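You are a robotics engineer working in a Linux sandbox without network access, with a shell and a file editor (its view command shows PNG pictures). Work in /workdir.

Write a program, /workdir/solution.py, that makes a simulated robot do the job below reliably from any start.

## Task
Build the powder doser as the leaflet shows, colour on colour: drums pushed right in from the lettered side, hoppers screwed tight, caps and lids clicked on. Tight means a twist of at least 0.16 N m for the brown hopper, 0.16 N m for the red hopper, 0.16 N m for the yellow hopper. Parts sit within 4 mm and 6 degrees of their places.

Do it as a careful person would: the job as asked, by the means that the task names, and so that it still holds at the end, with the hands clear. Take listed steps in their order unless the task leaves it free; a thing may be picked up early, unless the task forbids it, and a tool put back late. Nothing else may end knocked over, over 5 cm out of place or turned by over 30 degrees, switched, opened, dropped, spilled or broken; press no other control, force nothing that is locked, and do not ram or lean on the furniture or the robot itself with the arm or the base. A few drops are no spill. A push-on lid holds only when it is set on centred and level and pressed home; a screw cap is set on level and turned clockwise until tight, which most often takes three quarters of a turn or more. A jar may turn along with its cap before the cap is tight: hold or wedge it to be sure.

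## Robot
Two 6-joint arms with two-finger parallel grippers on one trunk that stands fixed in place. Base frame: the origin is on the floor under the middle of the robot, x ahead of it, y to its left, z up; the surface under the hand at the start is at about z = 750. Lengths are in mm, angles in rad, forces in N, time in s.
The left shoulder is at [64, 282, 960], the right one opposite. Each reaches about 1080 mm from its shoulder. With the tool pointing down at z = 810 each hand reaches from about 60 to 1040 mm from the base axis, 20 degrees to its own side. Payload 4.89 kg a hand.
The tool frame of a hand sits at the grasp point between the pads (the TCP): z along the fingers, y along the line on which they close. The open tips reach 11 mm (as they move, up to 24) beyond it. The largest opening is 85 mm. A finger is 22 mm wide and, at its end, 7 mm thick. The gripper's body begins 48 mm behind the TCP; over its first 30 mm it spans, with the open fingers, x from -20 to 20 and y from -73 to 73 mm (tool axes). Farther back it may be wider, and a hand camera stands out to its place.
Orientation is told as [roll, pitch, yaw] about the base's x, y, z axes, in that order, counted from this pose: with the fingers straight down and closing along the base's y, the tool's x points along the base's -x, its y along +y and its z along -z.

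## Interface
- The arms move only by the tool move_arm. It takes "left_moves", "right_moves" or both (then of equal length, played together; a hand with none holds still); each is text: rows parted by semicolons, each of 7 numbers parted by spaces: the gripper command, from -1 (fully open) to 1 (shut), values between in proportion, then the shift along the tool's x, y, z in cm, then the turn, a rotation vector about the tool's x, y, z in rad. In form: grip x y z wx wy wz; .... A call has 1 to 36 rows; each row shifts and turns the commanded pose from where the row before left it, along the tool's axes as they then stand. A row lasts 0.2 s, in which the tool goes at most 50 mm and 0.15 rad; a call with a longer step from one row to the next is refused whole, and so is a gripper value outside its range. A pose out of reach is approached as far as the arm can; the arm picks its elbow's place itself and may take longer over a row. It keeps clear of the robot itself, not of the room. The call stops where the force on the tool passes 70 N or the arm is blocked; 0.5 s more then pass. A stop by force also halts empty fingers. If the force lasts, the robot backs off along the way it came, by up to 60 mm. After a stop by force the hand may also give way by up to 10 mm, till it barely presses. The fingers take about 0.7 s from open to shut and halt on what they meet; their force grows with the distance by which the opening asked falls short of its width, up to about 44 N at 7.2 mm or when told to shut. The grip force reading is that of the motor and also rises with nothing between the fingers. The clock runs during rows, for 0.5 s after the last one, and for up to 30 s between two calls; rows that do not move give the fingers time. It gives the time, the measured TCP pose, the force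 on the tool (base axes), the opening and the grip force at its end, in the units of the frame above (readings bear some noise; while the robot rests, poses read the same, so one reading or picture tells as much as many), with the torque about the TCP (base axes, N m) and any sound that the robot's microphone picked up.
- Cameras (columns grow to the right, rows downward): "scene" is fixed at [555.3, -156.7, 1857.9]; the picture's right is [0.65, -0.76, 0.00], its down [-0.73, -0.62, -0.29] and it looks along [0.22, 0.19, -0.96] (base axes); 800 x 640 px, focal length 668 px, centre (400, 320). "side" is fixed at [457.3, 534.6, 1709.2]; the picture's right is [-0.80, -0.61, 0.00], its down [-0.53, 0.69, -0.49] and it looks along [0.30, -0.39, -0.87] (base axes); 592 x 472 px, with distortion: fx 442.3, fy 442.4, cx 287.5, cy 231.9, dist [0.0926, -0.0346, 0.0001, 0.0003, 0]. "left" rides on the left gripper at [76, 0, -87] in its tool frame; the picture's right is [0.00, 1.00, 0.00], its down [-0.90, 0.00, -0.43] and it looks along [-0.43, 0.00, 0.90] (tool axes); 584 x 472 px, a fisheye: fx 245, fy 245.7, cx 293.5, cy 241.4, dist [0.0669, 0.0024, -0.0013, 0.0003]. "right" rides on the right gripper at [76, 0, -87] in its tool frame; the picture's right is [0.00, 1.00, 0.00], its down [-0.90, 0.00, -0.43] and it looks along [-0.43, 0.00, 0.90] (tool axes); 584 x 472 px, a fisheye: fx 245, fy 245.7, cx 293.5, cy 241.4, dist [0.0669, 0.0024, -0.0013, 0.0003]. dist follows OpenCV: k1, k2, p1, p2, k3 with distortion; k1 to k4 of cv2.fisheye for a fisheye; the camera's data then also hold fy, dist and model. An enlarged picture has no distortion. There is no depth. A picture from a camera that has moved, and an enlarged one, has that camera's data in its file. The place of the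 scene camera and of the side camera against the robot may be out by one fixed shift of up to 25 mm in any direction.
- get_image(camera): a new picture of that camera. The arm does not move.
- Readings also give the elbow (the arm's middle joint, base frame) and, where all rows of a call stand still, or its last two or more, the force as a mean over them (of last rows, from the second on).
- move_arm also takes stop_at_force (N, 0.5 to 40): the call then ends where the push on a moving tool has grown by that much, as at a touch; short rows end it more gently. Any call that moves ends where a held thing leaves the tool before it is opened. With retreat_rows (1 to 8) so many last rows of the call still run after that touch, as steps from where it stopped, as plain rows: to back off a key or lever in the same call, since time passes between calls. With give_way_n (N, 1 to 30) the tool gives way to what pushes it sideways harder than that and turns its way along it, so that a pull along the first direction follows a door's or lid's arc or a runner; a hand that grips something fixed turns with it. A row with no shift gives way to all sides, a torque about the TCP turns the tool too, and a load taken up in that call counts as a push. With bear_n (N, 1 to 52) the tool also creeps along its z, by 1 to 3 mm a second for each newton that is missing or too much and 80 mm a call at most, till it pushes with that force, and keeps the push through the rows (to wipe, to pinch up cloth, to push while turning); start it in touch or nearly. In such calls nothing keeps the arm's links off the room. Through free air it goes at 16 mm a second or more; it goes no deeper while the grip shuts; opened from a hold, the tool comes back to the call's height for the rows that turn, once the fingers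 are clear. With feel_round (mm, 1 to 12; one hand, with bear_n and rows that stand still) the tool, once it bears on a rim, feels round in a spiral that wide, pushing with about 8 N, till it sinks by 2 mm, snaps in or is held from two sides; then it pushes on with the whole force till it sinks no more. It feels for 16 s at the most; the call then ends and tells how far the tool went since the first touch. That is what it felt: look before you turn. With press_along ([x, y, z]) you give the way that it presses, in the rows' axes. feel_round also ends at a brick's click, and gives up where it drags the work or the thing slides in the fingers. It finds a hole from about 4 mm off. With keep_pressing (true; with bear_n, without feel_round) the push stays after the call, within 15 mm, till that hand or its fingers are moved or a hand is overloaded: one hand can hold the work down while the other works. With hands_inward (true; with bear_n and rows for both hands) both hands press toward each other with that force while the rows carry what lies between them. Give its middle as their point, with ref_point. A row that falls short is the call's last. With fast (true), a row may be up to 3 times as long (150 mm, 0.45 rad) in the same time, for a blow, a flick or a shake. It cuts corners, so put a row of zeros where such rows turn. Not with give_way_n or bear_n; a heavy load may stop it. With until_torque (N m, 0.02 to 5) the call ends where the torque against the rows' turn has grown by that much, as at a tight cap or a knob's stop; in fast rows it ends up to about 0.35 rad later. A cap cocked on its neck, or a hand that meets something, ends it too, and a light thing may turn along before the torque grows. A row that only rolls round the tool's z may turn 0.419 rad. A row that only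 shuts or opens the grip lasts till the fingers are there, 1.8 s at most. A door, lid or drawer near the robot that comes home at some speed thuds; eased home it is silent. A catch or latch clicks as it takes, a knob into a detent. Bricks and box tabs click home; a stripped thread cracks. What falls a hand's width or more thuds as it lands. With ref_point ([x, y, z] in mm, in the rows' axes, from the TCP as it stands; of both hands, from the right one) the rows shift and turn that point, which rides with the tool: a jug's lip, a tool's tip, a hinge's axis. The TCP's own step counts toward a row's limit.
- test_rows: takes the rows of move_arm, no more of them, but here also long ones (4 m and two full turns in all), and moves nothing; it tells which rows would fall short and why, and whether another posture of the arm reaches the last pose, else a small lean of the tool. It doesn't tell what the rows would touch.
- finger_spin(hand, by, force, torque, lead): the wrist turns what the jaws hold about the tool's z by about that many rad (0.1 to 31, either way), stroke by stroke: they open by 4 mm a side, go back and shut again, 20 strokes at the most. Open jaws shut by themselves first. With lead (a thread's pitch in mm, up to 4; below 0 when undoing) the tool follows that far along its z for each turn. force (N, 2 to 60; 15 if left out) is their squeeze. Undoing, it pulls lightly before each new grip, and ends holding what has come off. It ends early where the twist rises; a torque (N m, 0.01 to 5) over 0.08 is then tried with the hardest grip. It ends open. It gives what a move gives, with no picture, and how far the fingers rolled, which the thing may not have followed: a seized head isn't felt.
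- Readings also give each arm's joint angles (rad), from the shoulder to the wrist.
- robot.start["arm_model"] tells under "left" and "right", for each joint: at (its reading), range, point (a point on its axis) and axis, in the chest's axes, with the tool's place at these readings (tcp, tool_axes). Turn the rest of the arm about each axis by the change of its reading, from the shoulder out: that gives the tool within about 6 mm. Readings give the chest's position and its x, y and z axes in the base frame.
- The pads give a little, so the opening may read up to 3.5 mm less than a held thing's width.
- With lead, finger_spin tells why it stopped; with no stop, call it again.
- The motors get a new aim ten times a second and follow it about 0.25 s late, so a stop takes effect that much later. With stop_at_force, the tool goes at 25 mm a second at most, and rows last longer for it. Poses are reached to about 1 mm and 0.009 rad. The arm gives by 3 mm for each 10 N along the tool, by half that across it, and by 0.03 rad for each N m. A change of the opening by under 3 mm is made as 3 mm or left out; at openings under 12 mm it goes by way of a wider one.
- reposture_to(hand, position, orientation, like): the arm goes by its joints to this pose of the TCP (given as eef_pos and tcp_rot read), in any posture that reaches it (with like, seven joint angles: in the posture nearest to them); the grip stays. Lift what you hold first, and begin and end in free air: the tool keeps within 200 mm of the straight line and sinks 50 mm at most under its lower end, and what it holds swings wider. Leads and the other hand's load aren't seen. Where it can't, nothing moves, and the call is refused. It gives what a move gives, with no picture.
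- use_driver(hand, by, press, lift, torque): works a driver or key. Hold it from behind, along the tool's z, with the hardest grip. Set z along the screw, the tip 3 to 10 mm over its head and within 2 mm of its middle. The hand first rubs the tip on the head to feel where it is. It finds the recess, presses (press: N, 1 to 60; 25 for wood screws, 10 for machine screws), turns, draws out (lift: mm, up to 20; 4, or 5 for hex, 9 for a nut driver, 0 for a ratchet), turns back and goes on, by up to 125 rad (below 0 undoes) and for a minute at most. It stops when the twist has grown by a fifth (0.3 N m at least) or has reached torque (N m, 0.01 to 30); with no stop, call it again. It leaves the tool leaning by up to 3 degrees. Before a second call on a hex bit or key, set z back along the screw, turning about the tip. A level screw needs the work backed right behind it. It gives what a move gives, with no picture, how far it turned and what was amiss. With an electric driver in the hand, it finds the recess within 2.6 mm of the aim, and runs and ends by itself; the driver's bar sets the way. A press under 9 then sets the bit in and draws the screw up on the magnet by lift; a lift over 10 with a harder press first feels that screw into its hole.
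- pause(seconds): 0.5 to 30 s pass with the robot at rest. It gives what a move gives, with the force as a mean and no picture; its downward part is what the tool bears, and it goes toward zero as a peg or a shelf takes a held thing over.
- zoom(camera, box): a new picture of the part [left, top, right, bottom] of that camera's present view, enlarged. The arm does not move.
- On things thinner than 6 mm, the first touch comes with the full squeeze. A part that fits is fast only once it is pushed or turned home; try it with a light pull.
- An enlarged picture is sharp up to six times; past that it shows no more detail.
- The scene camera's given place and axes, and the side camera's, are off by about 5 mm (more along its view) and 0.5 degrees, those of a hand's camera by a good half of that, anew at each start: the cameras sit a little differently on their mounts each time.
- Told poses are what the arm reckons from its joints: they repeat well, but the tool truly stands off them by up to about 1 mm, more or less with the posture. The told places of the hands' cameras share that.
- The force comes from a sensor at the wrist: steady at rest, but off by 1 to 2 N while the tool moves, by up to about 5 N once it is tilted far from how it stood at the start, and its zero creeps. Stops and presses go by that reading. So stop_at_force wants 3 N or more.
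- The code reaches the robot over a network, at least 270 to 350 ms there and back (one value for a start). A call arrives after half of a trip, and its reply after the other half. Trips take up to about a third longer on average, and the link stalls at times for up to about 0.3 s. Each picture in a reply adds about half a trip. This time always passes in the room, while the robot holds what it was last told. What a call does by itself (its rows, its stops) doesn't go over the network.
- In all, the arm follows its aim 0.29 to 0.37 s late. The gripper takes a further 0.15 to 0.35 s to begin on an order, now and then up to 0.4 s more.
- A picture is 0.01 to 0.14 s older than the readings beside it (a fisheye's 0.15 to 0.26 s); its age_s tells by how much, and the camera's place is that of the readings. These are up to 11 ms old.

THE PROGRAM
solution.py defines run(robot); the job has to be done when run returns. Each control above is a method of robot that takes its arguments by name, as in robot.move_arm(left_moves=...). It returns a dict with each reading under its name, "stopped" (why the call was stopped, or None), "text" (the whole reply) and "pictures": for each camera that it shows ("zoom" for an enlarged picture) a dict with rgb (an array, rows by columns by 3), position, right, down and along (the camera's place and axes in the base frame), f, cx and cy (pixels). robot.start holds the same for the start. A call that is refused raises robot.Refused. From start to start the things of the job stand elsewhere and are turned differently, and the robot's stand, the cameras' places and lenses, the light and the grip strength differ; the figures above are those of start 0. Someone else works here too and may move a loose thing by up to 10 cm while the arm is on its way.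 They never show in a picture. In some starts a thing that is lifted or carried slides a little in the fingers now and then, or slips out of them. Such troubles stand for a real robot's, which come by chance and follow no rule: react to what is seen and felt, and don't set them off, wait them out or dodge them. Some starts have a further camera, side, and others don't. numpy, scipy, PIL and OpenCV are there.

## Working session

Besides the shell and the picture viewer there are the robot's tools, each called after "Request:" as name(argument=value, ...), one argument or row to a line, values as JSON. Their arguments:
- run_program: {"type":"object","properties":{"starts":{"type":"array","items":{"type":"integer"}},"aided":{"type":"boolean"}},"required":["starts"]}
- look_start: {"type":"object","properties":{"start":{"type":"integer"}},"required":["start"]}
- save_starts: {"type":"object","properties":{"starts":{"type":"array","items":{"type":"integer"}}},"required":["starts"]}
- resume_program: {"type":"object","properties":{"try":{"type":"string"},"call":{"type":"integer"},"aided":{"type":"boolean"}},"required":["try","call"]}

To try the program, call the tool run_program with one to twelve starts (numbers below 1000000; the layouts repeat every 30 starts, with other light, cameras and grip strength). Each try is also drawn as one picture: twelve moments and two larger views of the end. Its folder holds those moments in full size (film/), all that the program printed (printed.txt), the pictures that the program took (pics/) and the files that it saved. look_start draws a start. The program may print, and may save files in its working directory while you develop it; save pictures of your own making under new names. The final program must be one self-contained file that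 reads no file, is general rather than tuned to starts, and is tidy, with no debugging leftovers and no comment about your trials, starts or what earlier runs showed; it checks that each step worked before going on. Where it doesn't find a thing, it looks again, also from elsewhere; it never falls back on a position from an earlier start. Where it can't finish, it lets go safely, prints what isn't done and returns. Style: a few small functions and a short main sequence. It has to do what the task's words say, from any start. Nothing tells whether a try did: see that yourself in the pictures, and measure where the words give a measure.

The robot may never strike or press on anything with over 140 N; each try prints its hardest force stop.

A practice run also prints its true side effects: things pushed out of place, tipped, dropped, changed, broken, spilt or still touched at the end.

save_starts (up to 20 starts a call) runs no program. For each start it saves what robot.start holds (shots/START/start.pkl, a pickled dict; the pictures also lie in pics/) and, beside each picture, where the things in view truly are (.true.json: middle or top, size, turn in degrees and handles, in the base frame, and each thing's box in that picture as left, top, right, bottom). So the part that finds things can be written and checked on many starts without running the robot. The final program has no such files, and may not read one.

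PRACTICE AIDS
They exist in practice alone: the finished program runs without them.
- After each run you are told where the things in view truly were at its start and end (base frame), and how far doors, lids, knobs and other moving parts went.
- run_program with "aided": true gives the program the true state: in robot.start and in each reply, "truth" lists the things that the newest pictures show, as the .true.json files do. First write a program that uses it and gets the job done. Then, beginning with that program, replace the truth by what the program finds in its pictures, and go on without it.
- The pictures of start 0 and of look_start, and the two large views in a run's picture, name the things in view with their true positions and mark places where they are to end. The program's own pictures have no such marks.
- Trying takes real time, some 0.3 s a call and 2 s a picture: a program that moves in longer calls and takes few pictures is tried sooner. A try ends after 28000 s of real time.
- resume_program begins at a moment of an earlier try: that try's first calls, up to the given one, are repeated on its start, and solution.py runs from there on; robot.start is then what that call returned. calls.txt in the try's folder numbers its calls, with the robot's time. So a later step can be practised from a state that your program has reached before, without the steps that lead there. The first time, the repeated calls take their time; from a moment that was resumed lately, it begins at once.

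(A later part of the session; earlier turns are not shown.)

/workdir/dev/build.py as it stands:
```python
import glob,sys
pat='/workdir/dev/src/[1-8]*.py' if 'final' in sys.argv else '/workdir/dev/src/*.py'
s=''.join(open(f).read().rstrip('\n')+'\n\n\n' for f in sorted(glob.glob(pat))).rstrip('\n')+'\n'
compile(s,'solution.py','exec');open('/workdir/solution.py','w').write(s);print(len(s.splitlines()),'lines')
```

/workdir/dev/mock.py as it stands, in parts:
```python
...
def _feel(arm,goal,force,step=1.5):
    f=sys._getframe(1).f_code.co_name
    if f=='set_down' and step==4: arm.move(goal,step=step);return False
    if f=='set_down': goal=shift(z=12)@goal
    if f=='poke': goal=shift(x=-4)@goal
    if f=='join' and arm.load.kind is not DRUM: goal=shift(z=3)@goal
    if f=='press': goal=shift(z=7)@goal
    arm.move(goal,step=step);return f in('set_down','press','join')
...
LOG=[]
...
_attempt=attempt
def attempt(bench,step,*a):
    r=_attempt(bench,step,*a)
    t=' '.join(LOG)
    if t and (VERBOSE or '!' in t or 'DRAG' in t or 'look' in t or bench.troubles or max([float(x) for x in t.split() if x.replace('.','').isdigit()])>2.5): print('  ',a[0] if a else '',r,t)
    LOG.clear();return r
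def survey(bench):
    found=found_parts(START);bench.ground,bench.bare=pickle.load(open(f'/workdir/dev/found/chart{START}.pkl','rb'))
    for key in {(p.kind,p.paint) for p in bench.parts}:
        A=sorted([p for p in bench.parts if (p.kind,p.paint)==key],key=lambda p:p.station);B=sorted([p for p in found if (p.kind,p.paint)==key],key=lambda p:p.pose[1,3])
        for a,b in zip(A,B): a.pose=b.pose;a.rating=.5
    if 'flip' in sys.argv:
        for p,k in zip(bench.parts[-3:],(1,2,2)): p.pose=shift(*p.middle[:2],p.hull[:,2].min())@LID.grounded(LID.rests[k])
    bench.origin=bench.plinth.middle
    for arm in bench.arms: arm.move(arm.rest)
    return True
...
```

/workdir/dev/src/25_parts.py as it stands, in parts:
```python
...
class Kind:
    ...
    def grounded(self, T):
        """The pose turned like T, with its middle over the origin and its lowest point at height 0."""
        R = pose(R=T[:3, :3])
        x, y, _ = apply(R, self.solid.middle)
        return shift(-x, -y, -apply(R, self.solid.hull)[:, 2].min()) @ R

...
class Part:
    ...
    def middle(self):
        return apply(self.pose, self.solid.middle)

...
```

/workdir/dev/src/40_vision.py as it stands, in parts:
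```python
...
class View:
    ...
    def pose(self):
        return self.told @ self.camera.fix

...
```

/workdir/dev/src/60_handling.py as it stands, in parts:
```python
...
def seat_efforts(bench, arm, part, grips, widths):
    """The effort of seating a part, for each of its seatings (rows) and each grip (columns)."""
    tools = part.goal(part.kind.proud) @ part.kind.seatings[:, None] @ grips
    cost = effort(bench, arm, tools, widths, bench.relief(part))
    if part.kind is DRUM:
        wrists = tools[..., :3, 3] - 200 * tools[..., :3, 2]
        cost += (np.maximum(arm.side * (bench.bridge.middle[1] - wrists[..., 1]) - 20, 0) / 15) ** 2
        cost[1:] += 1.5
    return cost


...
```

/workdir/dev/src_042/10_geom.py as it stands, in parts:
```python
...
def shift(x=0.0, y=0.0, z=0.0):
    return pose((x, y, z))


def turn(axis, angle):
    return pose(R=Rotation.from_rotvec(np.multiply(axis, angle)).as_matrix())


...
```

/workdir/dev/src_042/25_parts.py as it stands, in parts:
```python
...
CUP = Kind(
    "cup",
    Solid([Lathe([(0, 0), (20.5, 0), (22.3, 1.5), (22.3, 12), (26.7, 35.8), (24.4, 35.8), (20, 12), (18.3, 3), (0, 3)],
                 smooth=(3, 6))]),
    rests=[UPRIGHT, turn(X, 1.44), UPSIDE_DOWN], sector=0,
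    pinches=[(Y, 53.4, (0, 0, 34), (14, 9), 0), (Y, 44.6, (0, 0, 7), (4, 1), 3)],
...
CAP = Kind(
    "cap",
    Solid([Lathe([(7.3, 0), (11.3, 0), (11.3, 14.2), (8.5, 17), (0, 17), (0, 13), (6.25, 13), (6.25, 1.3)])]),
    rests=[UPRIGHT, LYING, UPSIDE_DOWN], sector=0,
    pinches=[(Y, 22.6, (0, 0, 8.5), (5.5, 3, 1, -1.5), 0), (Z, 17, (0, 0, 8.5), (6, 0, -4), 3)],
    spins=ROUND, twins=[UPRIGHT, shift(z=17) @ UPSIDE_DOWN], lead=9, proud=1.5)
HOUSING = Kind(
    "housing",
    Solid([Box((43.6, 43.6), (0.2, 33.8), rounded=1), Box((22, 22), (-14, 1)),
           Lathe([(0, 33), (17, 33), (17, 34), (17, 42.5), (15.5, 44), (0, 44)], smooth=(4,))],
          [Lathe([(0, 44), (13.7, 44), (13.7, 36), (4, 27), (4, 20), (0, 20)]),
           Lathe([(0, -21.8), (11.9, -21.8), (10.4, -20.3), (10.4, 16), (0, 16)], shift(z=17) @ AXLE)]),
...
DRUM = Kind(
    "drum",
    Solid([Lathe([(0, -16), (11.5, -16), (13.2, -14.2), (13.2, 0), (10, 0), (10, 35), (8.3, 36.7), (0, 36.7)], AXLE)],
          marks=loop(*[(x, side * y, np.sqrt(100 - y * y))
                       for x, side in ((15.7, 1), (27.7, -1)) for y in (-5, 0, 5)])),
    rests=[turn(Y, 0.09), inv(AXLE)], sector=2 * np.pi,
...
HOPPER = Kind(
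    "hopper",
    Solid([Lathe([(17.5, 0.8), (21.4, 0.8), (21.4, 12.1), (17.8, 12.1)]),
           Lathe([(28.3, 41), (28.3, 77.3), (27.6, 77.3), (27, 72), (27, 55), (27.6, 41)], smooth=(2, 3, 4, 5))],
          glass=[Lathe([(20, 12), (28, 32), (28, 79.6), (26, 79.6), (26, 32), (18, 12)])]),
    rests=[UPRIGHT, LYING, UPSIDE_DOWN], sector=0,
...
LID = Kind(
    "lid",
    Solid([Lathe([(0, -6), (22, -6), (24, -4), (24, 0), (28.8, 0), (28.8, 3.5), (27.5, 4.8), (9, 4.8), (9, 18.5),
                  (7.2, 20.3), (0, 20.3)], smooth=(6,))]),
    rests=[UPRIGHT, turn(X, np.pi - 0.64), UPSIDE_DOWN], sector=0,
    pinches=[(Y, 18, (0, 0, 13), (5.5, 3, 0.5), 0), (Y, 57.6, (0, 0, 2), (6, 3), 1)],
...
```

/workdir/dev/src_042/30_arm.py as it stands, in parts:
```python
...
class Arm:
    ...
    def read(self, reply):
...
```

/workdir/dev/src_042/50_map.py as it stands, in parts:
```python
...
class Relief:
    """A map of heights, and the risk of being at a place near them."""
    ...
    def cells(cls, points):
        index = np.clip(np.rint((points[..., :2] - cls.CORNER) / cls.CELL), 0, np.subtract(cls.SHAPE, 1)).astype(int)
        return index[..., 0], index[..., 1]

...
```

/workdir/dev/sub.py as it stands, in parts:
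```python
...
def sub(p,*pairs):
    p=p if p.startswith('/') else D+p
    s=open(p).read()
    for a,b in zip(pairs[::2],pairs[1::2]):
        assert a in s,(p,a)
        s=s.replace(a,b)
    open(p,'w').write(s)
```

View /tmp/m.png

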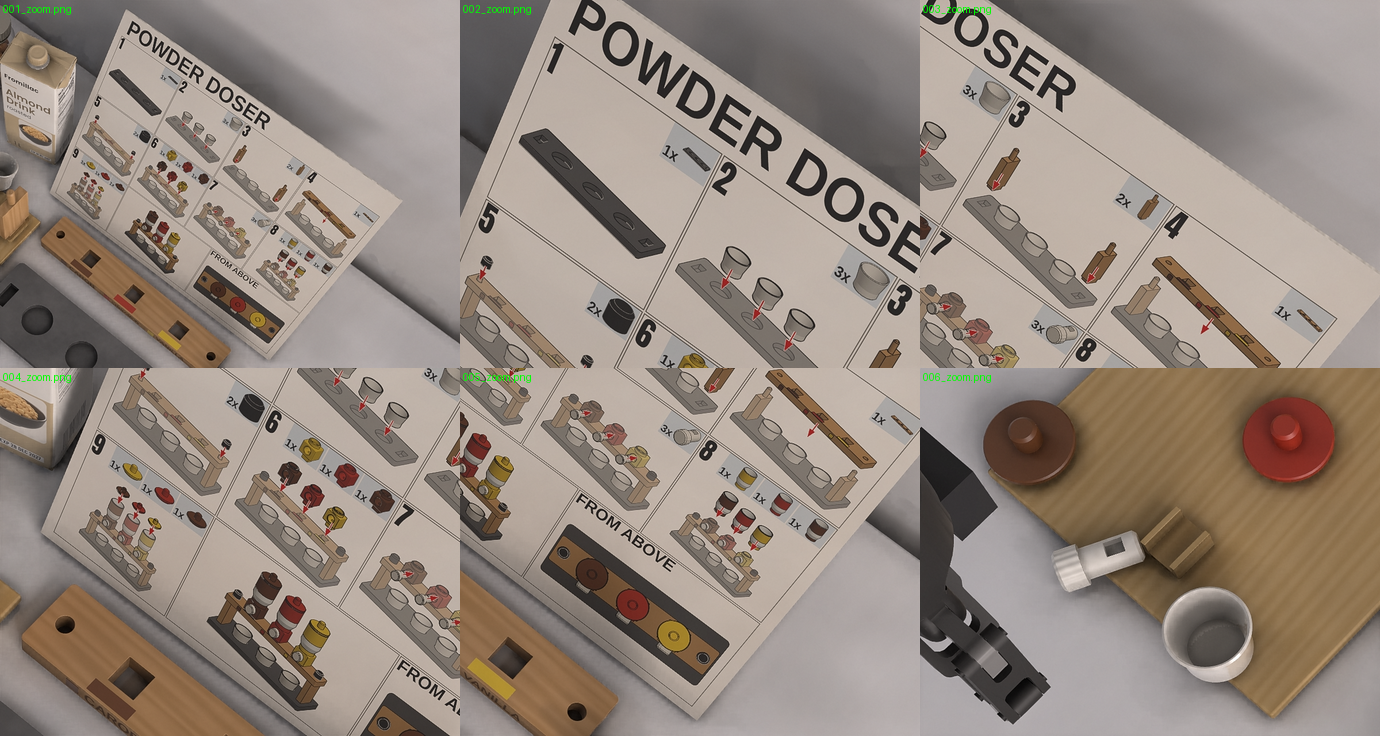

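```bash
cd /workdir; export OMP_NUM_THREADS=1; python - <<'E'
s=open('/workdir/dev/mock.py').read()
if "'rand'" not in s:
    s=s.replace("    bench.origin=bench.plinth.middle\n","""    if 'rand' in sys.argv:
        rng=np.random.default_rng(START+int(os.environ.get('SEED',0)))
        for p in bench.parts:
            if p.kind in (HOUSING,DRUM,CAP,LID,HOPPER,CUP):
                k=p.kind;rest=k.rests[0] if k is DRUM else k.rests[rng.integers(len(k.rests))]
                p.pose=shift(*p.middle[:2],max(bench.ground[Relief.cells(p.middle)].clip(750,760),750))@turn(Z,rng.uniform(0,7))@k.grounded(rest@k.twins[rng.integers(len(k.twins))])
                LOG.append('')
    bench.origin=bench.plinth.middle
""")
    s=s.replace("def attempt(bench,step,*a):\n    r=_attempt(bench,step,*a)\n","def attempt(bench,step,*a):\n    if a and a[0].pose is not None and not a[0].built: LOG.append('up=%s'%a[0].pose[2,:3].round(1))\n    r=_attempt(bench,step,*a)\n    if a and a[0].kind is DRUM and any('join' in x for x in LOG): LOG.append('roll=%.0f'%np.degrees(np.arctan2(a[0].pose[2,1],a[0].pose[2,2])))\n")
    open('/workdir/dev/mock.py','w').write(s)
E
(timeout 280 python dev/mock.py rand 0 2 > /tmp/a.txt 2>&1 &  timeout 280 python dev/mock.py rand 9 12 > /tmp/b.txt 2>&1; wait); cat /tmp/a.txt /tmp/b.txt | sed 's/set_down/sd/g;s/ via .*)//' | cut -c1-230 | grep -v "{'cup"
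```

```text
START 0
Traceback (most recent call last):
  File "/workdir/dev/mock.py", line 99, in <module>
    r=Mock(START);t=time.time();print('START',START);run(r);print('  ',{k:' '.join(v) for k,v in OUT.items()});OUT.clear();print('  calls',r.calls,'rows',r.rows,'pics',r.pics,'cpu %.0f'%(time.time()-t))
                                                     ~~~^^^
  File "/workdir/dev/src/70_task.py", line 82, in run
    if persist(2, bench, survey):
       ~~~~~~~^^^^^^^^^^^^^^^^^^
  File "/workdir/dev/src/70_task.py", line 32, in persist
    return any(attempt(bench, step, *arguments) for _ in range(tries))
  File "/workdir/dev/src/70_task.py", line 32, in <genexpr>
    return any(attempt(bench, step, *arguments) for _ in range(tries))
               ~~~~~~~^^^^^^^^^^^^^^^^^^^^^^^^^
  File "/workdir/dev/mock.py", line 78, in attempt
    if t and (VERBOSE or '!' in t or 'DRAG' in t or 'look' in t or bench.troubles or max([float(x) for x in t.split() if x.replace('.','').isdigit()])>2.5): print('  ',a[0] if a else '',r,t)
                                                                                     ~~~^^^^^^^^^^^^^^^^^^^^^^^^^^^^^^^^^^^^^^^^^^^^^^^^^^^^^^^^^^^^^^
ValueError: max() iterable argument is empty
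START 9
Traceback (most recent call last):
  File "/workdir/dev/mock.py", line 99, in <module>
    r=Mock(START);t=time.time();print('START',START);run(r);print('  ',{k:' '.join(v) for k,v in OUT.items()});OUT.clear();print('  calls',r.calls,'rows',r.rows,'pics',r.pics,'cpu %.0f'%(time.time()-t))
                                                     ~~~^^^
  File "/workdir/dev/src/70_task.py", line 82, in run
    if persist(2, bench, survey):
       ~~~~~~~^^^^^^^^^^^^^^^^^^
  File "/workdir/dev/src/70_task.py", line 32, in persist
    return any(attempt(bench, step, *arguments) for _ in range(tries))
  File "/workdir/dev/src/70_task.py", line 32, in <genexpr>
    return any(attempt(bench, step, *arguments) for _ in range(tries))
               ~~~~~~~^^^^^^^^^^^^^^^^^^^^^^^^^
  File "/workdir/dev/mock.py", line 78, in attempt
    if t and (VERBOSE or '!' in t or 'DRAG' in t or 'look' in t or bench.troubles or max([float(x) for x in t.split() if x.replace('.','').isdigit()])>2.5): print('  ',a[0] if a else '',r,t)
                                                                                     ~~~^^^^^^^^^^^^^^^^^^^^^^^^^^^^^^^^^^^^^^^^^^^^^^^^^^^^^^^^^^^^^^
ValueError: max() iterable argument is empty
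```

```bash
cd /workdir; export OMP_NUM_THREADS=1; sed -i "s/max(\[float(x) for x in t.split() if/max([0]+[float(x) for x in t.split() if/; /LOG.append('')/d" dev/mock.py
(timeout 280 python dev/mock.py rand 0 2 > /tmp/a.txt 2>&1 &  timeout 280 python dev/mock.py rand 9 12 > /tmp/b.txt 2>&1; wait); cat /tmp/a.txt /tmp/b.txt | sed 's/set_down/sd/g;s/ via [^)]*)//g' | cut -c1-230 | grep -v "{'cup"
```

```text
START 0
   plinth False clear_way 0.0 [l w44 l0.00] sd 0.0 DRAG plinth 46 drag 0.0
   bridge False up=[ 0. -0.  1.] DRAG bridge 63 drag 0.3
   cup False up=[ 0.  0. -1.] plan 8.0 [r w45 l0.79] sd 1.0 plan 1.1 [r w53 l0.65] join 0.7
   bridge False up=[ 0. -0.  1.] plan 3.0 [l w56 l0.26] join 0.1
   cap False up=[ 0. -1. -0.] plan 6.5 [l w23 l0.26] sd 0.2 plan 2.6 [l w23 l0.79] join 1.3
   cap False up=[ 0. -1. -0.] plan 3.1 [r w23 l0.52] join 1.8
   yellow housing False up=[ 0. -0. -1.] plan 5.4 [r w44 l0.79] sd 0.7 plan 1.6 [r w44 l0.79] join 1.0
   drum False up=[-0.1  0.  -1. ] plan 6.5 [l w20 l0.28] sd 0.1 plan 2.1 [l w26 l0.13] join 1.9 roll=-160
   drum False up=[-0.1  0.6 -0.8] plan 2.8 [r w26 l0.24] join 2.3 roll=140
   brown hopper False up=[ 0.  0. -1.] plan 5.5 [l w56 l0.79] sd 0.9 plan 1.4 [l w56 l0.79] join 0.6
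   red lid False up=[ 0.  0. -1.] plan 7.1 [l w58 l1.05] sd 0.9 !tips plan 0.4 [l w18 l0.26] join 0.1
   brown lid False up=[ 0.   0.6 -0.8] plan 5.3 [l w58 l0.67] sd 0.5 !tips plan 0.0 [l w18 l0.00] join 0.0
   yellow lid False up=[ 0.  0. -1.] plan 7.1 [r w58 l1.05] sd 1.0 !tips plan 0.4 [r w18 l0.26] join 0.1
The doser is built.
  calls 663 rows 5645 pics 254 cpu 34
START 2
   plinth False DRAG plinth 26 drag 0.0
   bridge False up=[ 0. -0.  1.] DRAG bridge 21 drag 0.3
   cup False up=[ 0.  0. -1.] plan 8.0 [l w45 l0.79] sd 1.0 plan 1.1 [r w53 l0.65] join 0.7
   cap False up=[ 0.  0. -1.] plan 7.5 [l w23 l0.79] sd 0.7 plan 2.5 [l w23 l0.79] join 1.3
   cap False up=[0. 1. 0.] plan 3.0 [r w23 l0.79] join 1.1
   brown housing False up=[ 0.  0. -1.] plan 5.7 [l w44 l0.79] sd 0.8 plan 1.6 [l w44 l0.79] join 0.7
   yellow housing False up=[ 0.  0. -1.] plan 8.1 [r w44 l0.79] sd 0.7 plan 4.1 [l w44 l0.79] sd 0.7 plan 0.4 [r w44 l0.00] join 0.1
   red hopper False up=[ 0. -1. -0.] plan 2.7 [r w56 l0.58] join 1.1
   red lid False up=[ 0.   0.6 -0.8] plan 5.6 [l w58 l0.67] sd 0.5 !tips plan 0.3 [r w18 l0.00] join 0.3
   brown lid False up=[ 0.  0. -1.] plan 7.0 [l w58 l1.05] sd 1.0 !tips plan 0.4 [l w18 l0.26] join 0.1
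The doser is built.
  calls 647 rows 5613 pics 246 cpu 30
START 9
   bridge False up=[ 0. -0.  1.] DRAG bridge 8 drag 0.3
   cup False up=[ 0.  0. -1.] plan 8.1 [l w45 l0.52] sd 0.9 plan 1.5 [l w53 l0.92] join 0.6
   cup False up=[ 0.  -1.  -0.1] plan 2.6 [r w53 l0.95] join 0.6
   red housing False up=[ 0.  0. -1.] plan 5.1 [l w44 l0.79] sd 0.7 plan 1.3 [r w44 l0.79] join 0.7
   brown housing False up=[ 0.  0. -1.] plan 5.4 [l w44 l0.79] sd 0.8 plan 1.8 [l w44 l0.79] join 1.0
   drum False up=[-0.1 -0.3  0.9] plan 4.0 [r w20 l0.13] sd 0.1 plan 0.5 [r w26 l0.13] join 0.5 roll=0
   red hopper False up=[ 0.  0. -1.] plan 5.1 [r w56 l0.79] sd 0.8 plan 1.3 [r w56 l0.79] join 0.6
   brown hopper False up=[ 0.  0. -1.] plan 5.1 [l w56 l0.79] sd 0.9 plan 1.5 [l w56 l0.79] join 0.6
   red lid False up=[ 0.  0. -1.] plan 6.3 [l w58 l1.05] sd 0.9 !tips plan 0.0 [l w18 l0.00] join 0.0
   yellow lid False up=[ 0.  0. -1.] plan 6.3 [r w58 l1.05] sd 0.9 !tips plan 0.0 [r w18 l0.00] join 0.0
The doser is built.
  calls 644 rows 5497 pics 247 cpu 34
START 12
   bridge False up=[ 0. -0.  1.] plan 3.2 [l w56 l0.26] join 0.1
   cap False up=[ 0.  0. -1.] plan 8.0 [r w23 l0.79] sd 0.7 plan 2.6 [r w23 l0.79] join 1.3
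   red housing False up=[ 0.  0. -1.] plan 8.8 [r w44 l0.52] sd 0.3 plan 5.0 [r w44 l0.79] sd 0.7 plan 1.3 [l w44 l0.79] join 0.6
   brown housing False up=[0. 1. 0.] plan 4.4 [l w44 l0.00] sd 0.0 plan 1.6 [l w44 l0.79] join 0.7
   yellow housing False up=[1. 0. 0.] plan 4.1 [r w44 l0.79] sd 0.7 plan 0.4 [r w44 l0.00] join 0.1
   drum False up=[-0.1 -0.6  0.8] plan 4.4 [l w26 l0.36] join 1.9 roll=-60
   red hopper False up=[ 0.  0. -1.] plan 5.1 [r w56 l0.79] sd 0.9 plan 1.3 [r w56 l0.79] join 0.6
   brown hopper False up=[ 0.  0. -1.] plan 5.5 [l w56 l0.79] sd 0.9 plan 1.5 [l w56 l0.79] join 0.6
   red lid False up=[ 0.   0.6 -0.8] plan 5.7 [l w58 l0.41] sd 0.9 !tips plan 0.2 [l w18 l0.00] join 0.2
   brown lid False up=[ 0.  0. -1.] plan 6.3 [l w58 l1.05] sd 0.9 !tips plan 0.0 [l w18 l0.00] join 0.0
   yellow lid False up=[ 0.   0.6 -0.8] plan 5.8 [r w58 l0.67] sd 0.5 !tips plan 0.4 [r w18 l0.00] join 0.4
The doser is built.
  calls 653 rows 5437 pics 252 cpu 31
```

```bash
cd /workdir; export OMP_NUM_THREADS=1; sed -i 's/cost\[1:\] += 1.5/cost[1:] += 12/' dev/src/60_handling.py
(timeout 280 python dev/mock.py rand 0 2 8 > /tmp/a.txt 2>&1 &  timeout 280 python dev/mock.py rand 9 12 13 > /tmp/b.txt 2>&1; wait); cat /tmp/a.txt /tmp/b.txt | sed 's/set_down/sd/g;s/ via [^)]*)//g' | cut -c1-260 | grep "drum F\|START\|Mishap\|Not done"
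```

```text
START 0
   drum False up=[-0.1  0.  -1. ] plan 15.5 [l w20 l0.28] sd 0.1 plan 10.9 [l w53 l0.96] sd 0.8 plan 2.5 [r w26 l0.31] join 1.7 roll=0
   drum False up=[-0.1  0.6 -0.8] plan 9.6 [r w53 l0.62] sd 0.8 plan 2.3 [l w26 l0.31] join 1.5 roll=0
START 2
   drum False up=[-0.1 -0.9 -0.5] plan 8.4 [l w53 l0.79] sd 0.5 plan 1.2 [r w26 l0.24] join 0.8 roll=-0
   drum False up=[-0.1  1.  -0.2] plan 7.6 [r w53 l0.70] sd 0.6 plan 0.5 [r w26 l0.13] join 0.5 roll=-0
START 8
   drum False up=[-0.1  0.3 -0.9] plan 10.7 [r w53 l0.96] sd 0.8 plan 2.3 [l w26 l0.31] join 1.5 roll=0
   drum False up=[-0.1 -0.3 -0.9] plan 11.5 [l w53 l0.96] sd 0.8 plan 2.9 [r w26 l0.31] join 2.0 roll=0
   drum False up=[-0.1  0.   1. ] plan 3.6 [r w20 l0.09] sd 0.1 plan 0.7 [r w26 l0.09] join 0.4 roll=0
START 9
   drum False up=[-0.1 -0.9 -0.5] plan 8.5 [l w53 l0.79] sd 0.4 plan 1.5 [l w26 l0.24] join 1.0 roll=0
   drum False up=[-0.1 -0.3  0.9] plan 4.0 [r w20 l0.13] sd 0.1 plan 0.5 [r w26 l0.13] join 0.5 roll=0
START 12
   drum False up=[-0.1 -1.  -0.2] plan 7.6 [r w53 l0.44] sd 0.5 plan 1.2 [r w26 l0.24] join 0.8 roll=-0
   drum False up=[-0.1 -0.6  0.8] plan 5.7 [l w20 l0.20] sd 0.1 plan 0.7 [l w26 l0.13] join 0.5 roll=-0
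   drum False up=[-0.1 -0.9 -0.5] plan 10.5 [r w26 l0.28] sd 0.0 plan 7.5 [l w53 l0.44] sd 0.5 plan 1.1 [r w26 l0.24] join 0.8 roll=-0
START 13
   drum False up=[-0.1 -0.9  0.5] plan 6.3 [r w20 l0.28] sd 0.2 plan 1.5 [r w26 l0.24] join 0.8 roll=0
   drum False up=[-0.1  0.6  0.8] plan 4.0 [l w20 l0.20] sd 0.0 plan 0.5 [l w26 l0.13] join 0.5 roll=0
   drum False up=[-0.1  1.  -0.2] plan 7.7 [r w53 l0.70] sd 0.7 plan 0.7 [r w26 l0.13] join 0.5 roll=0
```

```bash
cd /workdir; python - <<'E'
exec(open('/workdir/dev/sub.py').read())
sub('60_handling.py', "        cost[1:] += 12\n", "        cost[1:] += 12 if part.tries == TRIES else 1.5  # pocket up, unless that has led to trouble\n")
E
grep -B4 -A12 "MISHAP" runs/042_start25/log.txt | cut -c1-190; echo; grep -B6 -A16 "MISHAP the drum" runs/042_start24/log.txt | cut -c1-200; echo; grep -B6 -A9 MISHAP runs/042_start26/log.txt | cut -c1-190; echo; sed -n 114,119p runs/042_start28/log.txt | cut -c1-190; grep "upright" runs/042_start25/log.txt | cut -c1-190 | head -30
```

```text
   934 c437 p162   seat red housing out/aside/angle [-1.13  0.54  0.42] fast True
   934 c437 p162 STEP advance brown housing 85.0 wall 1540 cpu 190
   943 c441 p164   examine brown housing r0.64 n2 [927.6 323.4 763. ] [   0.1    0.1 -123.6] moved 31.7 
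   943 c441 p164   cost plan 73.2
   943 c441 p164 MISHAP there is no safe way to get at it
   943 c441 p164 STEP advance brown housing 85.0 wall 1552 cpu 194
   960 c447 p166   examine brown housing r0.68 n2 [927.1 323.6 763.1] [  -0.3   -0.4 -123.9] moved 1.1 
   960 c447 p166   cost plan 8.4
   972 c450 p167   refit brown housing True r0.73 n301 moved [ 1.  -0.7 -0.1] 0.2 
   980 c453 p167   clasp left brown housing gap 44.0/43.6 lean 1.04 [913.9 332.7 790.7] F [ 0.8  0.3 -0.6]
   985 c455 p167   lifted [-20.   0.  41.]
   985 c456 p168   in hand brown housing r0.69  slid [-0.7  1.   1.4] [0.1 0.5 0.1] 
   985 c456 p168   set down brown housing 3
   985 c456 p168   cost set_down 0.5
   996 c458 p168   feel set_down False short [-0.5  0.8 -0. ] F [0.3 0.7 0.2] lean 0.54 
  1000 c460 p168   feel set_down True short [-0.3 -0.3 11.6] F [0.4 0.3 1.3] lean 0.53 
  1027 c469 p171   examine brown housing r0.67 n3 [604.1 -15.6 771.5] [-89.4  -0.6 104.7] moved 2.7 

  1398 c636 p206   seat drum out/aside/angle [-0.07  0.43  0.35] fast True
  1398 c636 p206 STEP advance drum -85.0 wall 2147 cpu 199
  1411 c641 p208   examine drum r0.75 n2 [ 630.1 -337.9  774.8] [ 0.5 -0.5 -1.6] moved 1.9 
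  1411 c641 p208   cost plan 0.8
  1418 c643 p209   refit drum True r0.78 n195 moved [0.1 0.1 0. ] 0.0 
  1425 c646 p209   clasp right drum gap 25.5/26.4 lean 0.01 [ 620.1 -337.9  791.5] F [-0.6 -0.9  0.6]
  1427 c647 p209 MISHAP the drum slipped out of the fingers
  1427 c647 p209 STEP advance drum -85.0 wall 2169 cpu 200
  1430 c649 p209      move_arm {} stopped in row 3 (right hand): the held thing left the tool; the commanded pose is now the measured one 
  1432 c650 p209 MISHAP freeing something slipped in the right hand
  1432 c650 p209 STEP advance drum -85.0 wall 2175 cpu 200
  1447 c658 p212   examine drum r0.74 n3 [ 628.  -338.9  774.8] [-0.2 -0.3 -0.2] moved 19.8 
  1447 c658 p212   cost plan 0.8
  1455 c660 p213   refit drum True r0.77 n199 moved [-0.2 -0.1  0. ] 0.0 
  1462 c663 p213   clasp right drum gap 25.5/26.4 lean 0.01 [ 617.3 -338.7  791.7] F [-0.4  0.7  0.7]
  1466 c665 p213   lifted [ 0. -0. 42.]
  1466 c666 p214   in hand drum r0.73  slid [-1.2 -1.   1.9] [-0.  3.  0.] 
  1466 c666 p214   cost join 0.4
  1466 c666 p214   outlook [150.   0.  70.] lean 0.05
  1475 c669 p215   refit cap True r0.75 n104 moved [-0.1  0.2  0.1] 0.1 
  1482 c672 p215   clasp left bridge gap 55.9/56.0 lean 0.40 [745.5 152.  857. ] F [0.2 0.5 0.4]
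  1485 c674 p216   in hand drum r0.70  slid [ 0.1 -0.1  0.1] [0.  0.4 0. ] 
  1485 c674 p216   refit yellow housing True r0.78 n313 moved [-0.2 -0.   0.1] 0.2 

  1975 c829 p258   examine red lid r0.82 n2 [809.8  47.6 964. ] [ -0.2  -0.2 -16.3] moved 1.1 
  1975 c829 p258   seat red lid out/aside/angle [1.3  0.18 0.27] fast True
  1975 c829 p258 STEP advance brown lid 85.0 wall 3330 cpu 207
  1985 c833 p260   examine brown lid r0.77 n2 [752.7 451.2 765.5] [ 0.1 -0.2 -4. ] moved 1.6 
  1985 c833 p260   cost plan 0.0
  1990 c835 p261   refit brown lid False r0.03 n221 moved [ 0.  -0.1  0. ] 0.0 
  1990 c835 p261 MISHAP the brown lid is not where it was
  1990 c835 p261 STEP advance brown lid 85.0 wall 3343 cpu 208
  2000 c841 p263   examine brown lid r0.07 n2 [737.6 421.5 804.6] [-166.5   -8.4    7.2] moved 289.4 
  2023 c849 p267   sight lid brown 0.55@[795 388 773] 0.22@[794 380 755] 0.10@[814 364 745]
  2037 c853 p269   examine brown lid r0.81 n2 [795.1 387.9 766. ] [ 0.1 -0.1  0. ] moved 0.7 
  2037 c853 p269   cost plan 0.0
  2042 c855 p270   refit brown lid True r0.73 n218 moved [-0.1  0.   0. ] 0.0 
  2049 c858 p270   clasp left brown lid gap 18.1/18.0 lean 0.00 [794.8 387.4 798.7] F [-0.5  1.1  1.9]
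  2053 c860 p270   lifted [ 0.  0. 42.]
  2053 c861 p271   in hand brown lid r0.71  slid [-0.5 -0.1  0.2] [ 0.   0.2 -0. ] 

   605 c291 p116 STEP advance bridge 0 wall 1140 cpu 154
   614 c295 p118   examine bridge r0.82 n2 [928.5 -54.5 749. ] [-0.  -0.3  0. ] moved 0.3 
   614 c295 p118   cost plan 2.7
   620 c297 p119   refit bridge True r0.85 n594 moved [-0.4 -0.2  0.2] 0.1 
   626 c300 p119   feel reach_for True short [-0.1 -2.2  9.8] F [-0.7 -0.2  1.1] lean 0.26 
   626 c300 p119 MISHAP the fingers met something on their way to the bridge
   160 c90 p42   sight upright beech 0.60@[ 854 -165  813] 0.49@[853 265 813] 0.35@[869 -12 760] 0.34@[870 -78 759]
   475 c239 p100 STEP advance upright 145.0 wall 1044 cpu 167
   489 c244 p102   examine upright r0.49 n2 [853.8 265.4 769.8] [ 0.3 -0.   0.5] moved 1.2 
   510 c252 p106   sight upright beech 0.37@[854 265 813] 0.29@[869 160 757] 0.18@[852 298 758]
   523 c256 p108   examine upright r0.47 n2 [853.2 265.2 770.4] [ 0.   0.3 -0.3] moved 0.5 
   532 c260 p110   examine upright r0.28 n2 [855.3 281.7 771. ] [0.2 0.1 0.2] moved 312.9 
   538 c262 p111   refit upright True r0.74 n214 moved [ 0.1  0.2 -0.1] 0.3 
   545 c265 p111   clasp left upright gap 16.0/16.0 lean 0.01 [853.6 265.1 832.2] F [ 0.7 -0.1 -0.2]
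   549 c268 p112   in hand upright r0.67  slid [-0.8 -0.4  1.1] [-0.   0.6 -0. ] 
   552 c270 p113   in hand upright r0.75  slid [0.5 0.1 0. ] [-0.   0.4  0. ] 
   555 c272 p114   in hand upright r0.75  slid [-0.1 -0.1 -0.3] [ 0.  -0.3 -0. ] 
   566 c277 p114 STEP advance upright 145.0 wall 1135 cpu 176
   572 c281 p116   examine upright r0.66 n2 [748.  201.9 766. ] [0.2 0.1 1.1] moved 1.3 
   572 c281 p116   seat upright out/aside/angle [1.76 0.59 0.23] fast True
   572 c281 p116 STEP advance upright -145.0 wall 1141 cpu 176
   586 c286 p118   examine upright r0.63 n2 [ 853.9 -165.   769.9] [-0.  -0.  -0.1] moved 0.8 
   590 c288 p119   refit upright True r0.82 n214 moved [ 0.4  0.4 -0. ] 0.0 
   597 c291 p119   clasp right upright gap 16.0/16.0 lean 0.01 [ 854.3 -164.6  833.3] F [-0.7  0.1  0.6]
   603 c294 p120   in hand upright r0.71  slid [-0.5  0.1  1.9] [-0.1  0.4  0. ] 
   606 c296 p121   in hand upright r0.74  slid [-0.1 -0.   0.4] [ 0.   0.2 -0. ] 
   609 c298 p122   in hand upright r0.72  slid [ 0.1  0.2 -0.2] [ 0. -0.  0.] 
   620 c303 p122 STEP advance upright -145.0 wall 1190 cpu 178
   626 c307 p124   examine upright r0.70 n2 [754.5 -87.9 766.2] [-0.1 -0.   1.4] moved 1.2 
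   626 c307 p124   seat upright out/aside/angle [1.09 0.25 0.11] fast True
```

```bash
cd /workdir; export OMP_NUM_THREADS=1; awk 'length>120 {print FILENAME": "FNR}' dev/src/[1-8]*.py; (python dev/mock.py 0 4 > /tmp/a.txt 2>&1 & python dev/mock.py 18 19 > /tmp/b.txt 2>&1; wait); cat /tmp/a.txt /tmp/b.txt | sed 's/set_down/sd/g;s/ via [^)]*)//g' | cut -c1-200 | grep -v "{'cup"; python dev/build.py; cp -r dev/src dev/src_043
```

```text
START 0
   plinth False clear_way 0.1 [l w44 l0.00] sd 0.0 DRAG plinth 46 drag 0.0
   bridge False up=[ 0. -0.  1.] DRAG bridge 63 drag 0.3
   bridge False up=[ 0. -0.  1.] plan 3.0 [l w56 l0.26] join 0.1
   brown hopper False up=[0.3 1.  0. ] plan 6.4 [l w79 l0.80] sd 0.1 plan 1.3 [l w56 l0.79] join 0.6
   yellow hopper False up=[ 0.3  1.  -0. ] plan 3.7 [r w56 l0.03] sd 0.0 plan 1.2 [r w56 l0.79] join 0.6
The doser is built.
  calls 578 rows 4830 pics 230 cpu 25
START 4
   plinth False clear_way 0.0 [l w53 l0.02] sd 0.0 DRAG plinth 34 drag 0.0
   bridge False up=[ 0. -0.  1.] DRAG bridge 36 drag 0.3
   drum False up=[-0.1 -0.   1. ] plan 4.5 [r w20 l0.33] sd 0.2 plan 0.4 [l w26 l0.09] join 0.4 roll=0
   brown hopper False up=[-0.1  1.   0.2] plan 3.0 [l w56 l0.65] join 0.6
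The doser is built.
  calls 564 rows 4689 pics 226 cpu 22
START 18
   bridge False up=[0. 0. 1.] DRAG bridge 6 drag 0.3
   cap False up=[-0. -0.  1.] plan 19.3 [l w23 l0.26] join 0.4
   red hopper False up=[ 0.2  0.9 -0.3] plan 4.1 [r w56 l0.27] sd 0.3 plan 1.2 [l w56 l0.79] join 0.6
   brown hopper False up=[ 0.5  0.8 -0. ] plan 4.6 [l w56 l0.30] sd 0.2 plan 1.3 [l w56 l0.79] join 0.6
The doser is built.
  calls 563 rows 4743 pics 223 cpu 25
START 19
   plinth False DRAG plinth 42 drag 0.0
   bridge False up=[ 0. -0.  1.] DRAG bridge 44 drag 0.3
   bridge False up=[ 0. -0.  1.] plan 3.2 [r w56 l0.26] join 0.1
   cap False up=[ 0. -0.  1.] plan 2.7 [l w23 l0.52] join 0.7
   red hopper False up=[ 0.3 -1.  -0. ] plan 3.8 [r w56 l0.26] sd 0.0 plan 1.2 [r w56 l0.79] join 0.6
   brown hopper False up=[ 0.3  1.  -0. ] plan 6.1 [l w79 l0.24] sd 0.1 plan 1.2 [l w56 l0.79] join 0.6
   yellow hopper False up=[-0.  1. -0.] plan 3.7 [r w56 l0.01] sd 0.0 plan 1.3 [r w56 l0.79] join 0.6
The doser is built.
  calls 585 rows 4933 pics 230 cpu 23
2142 lines
```

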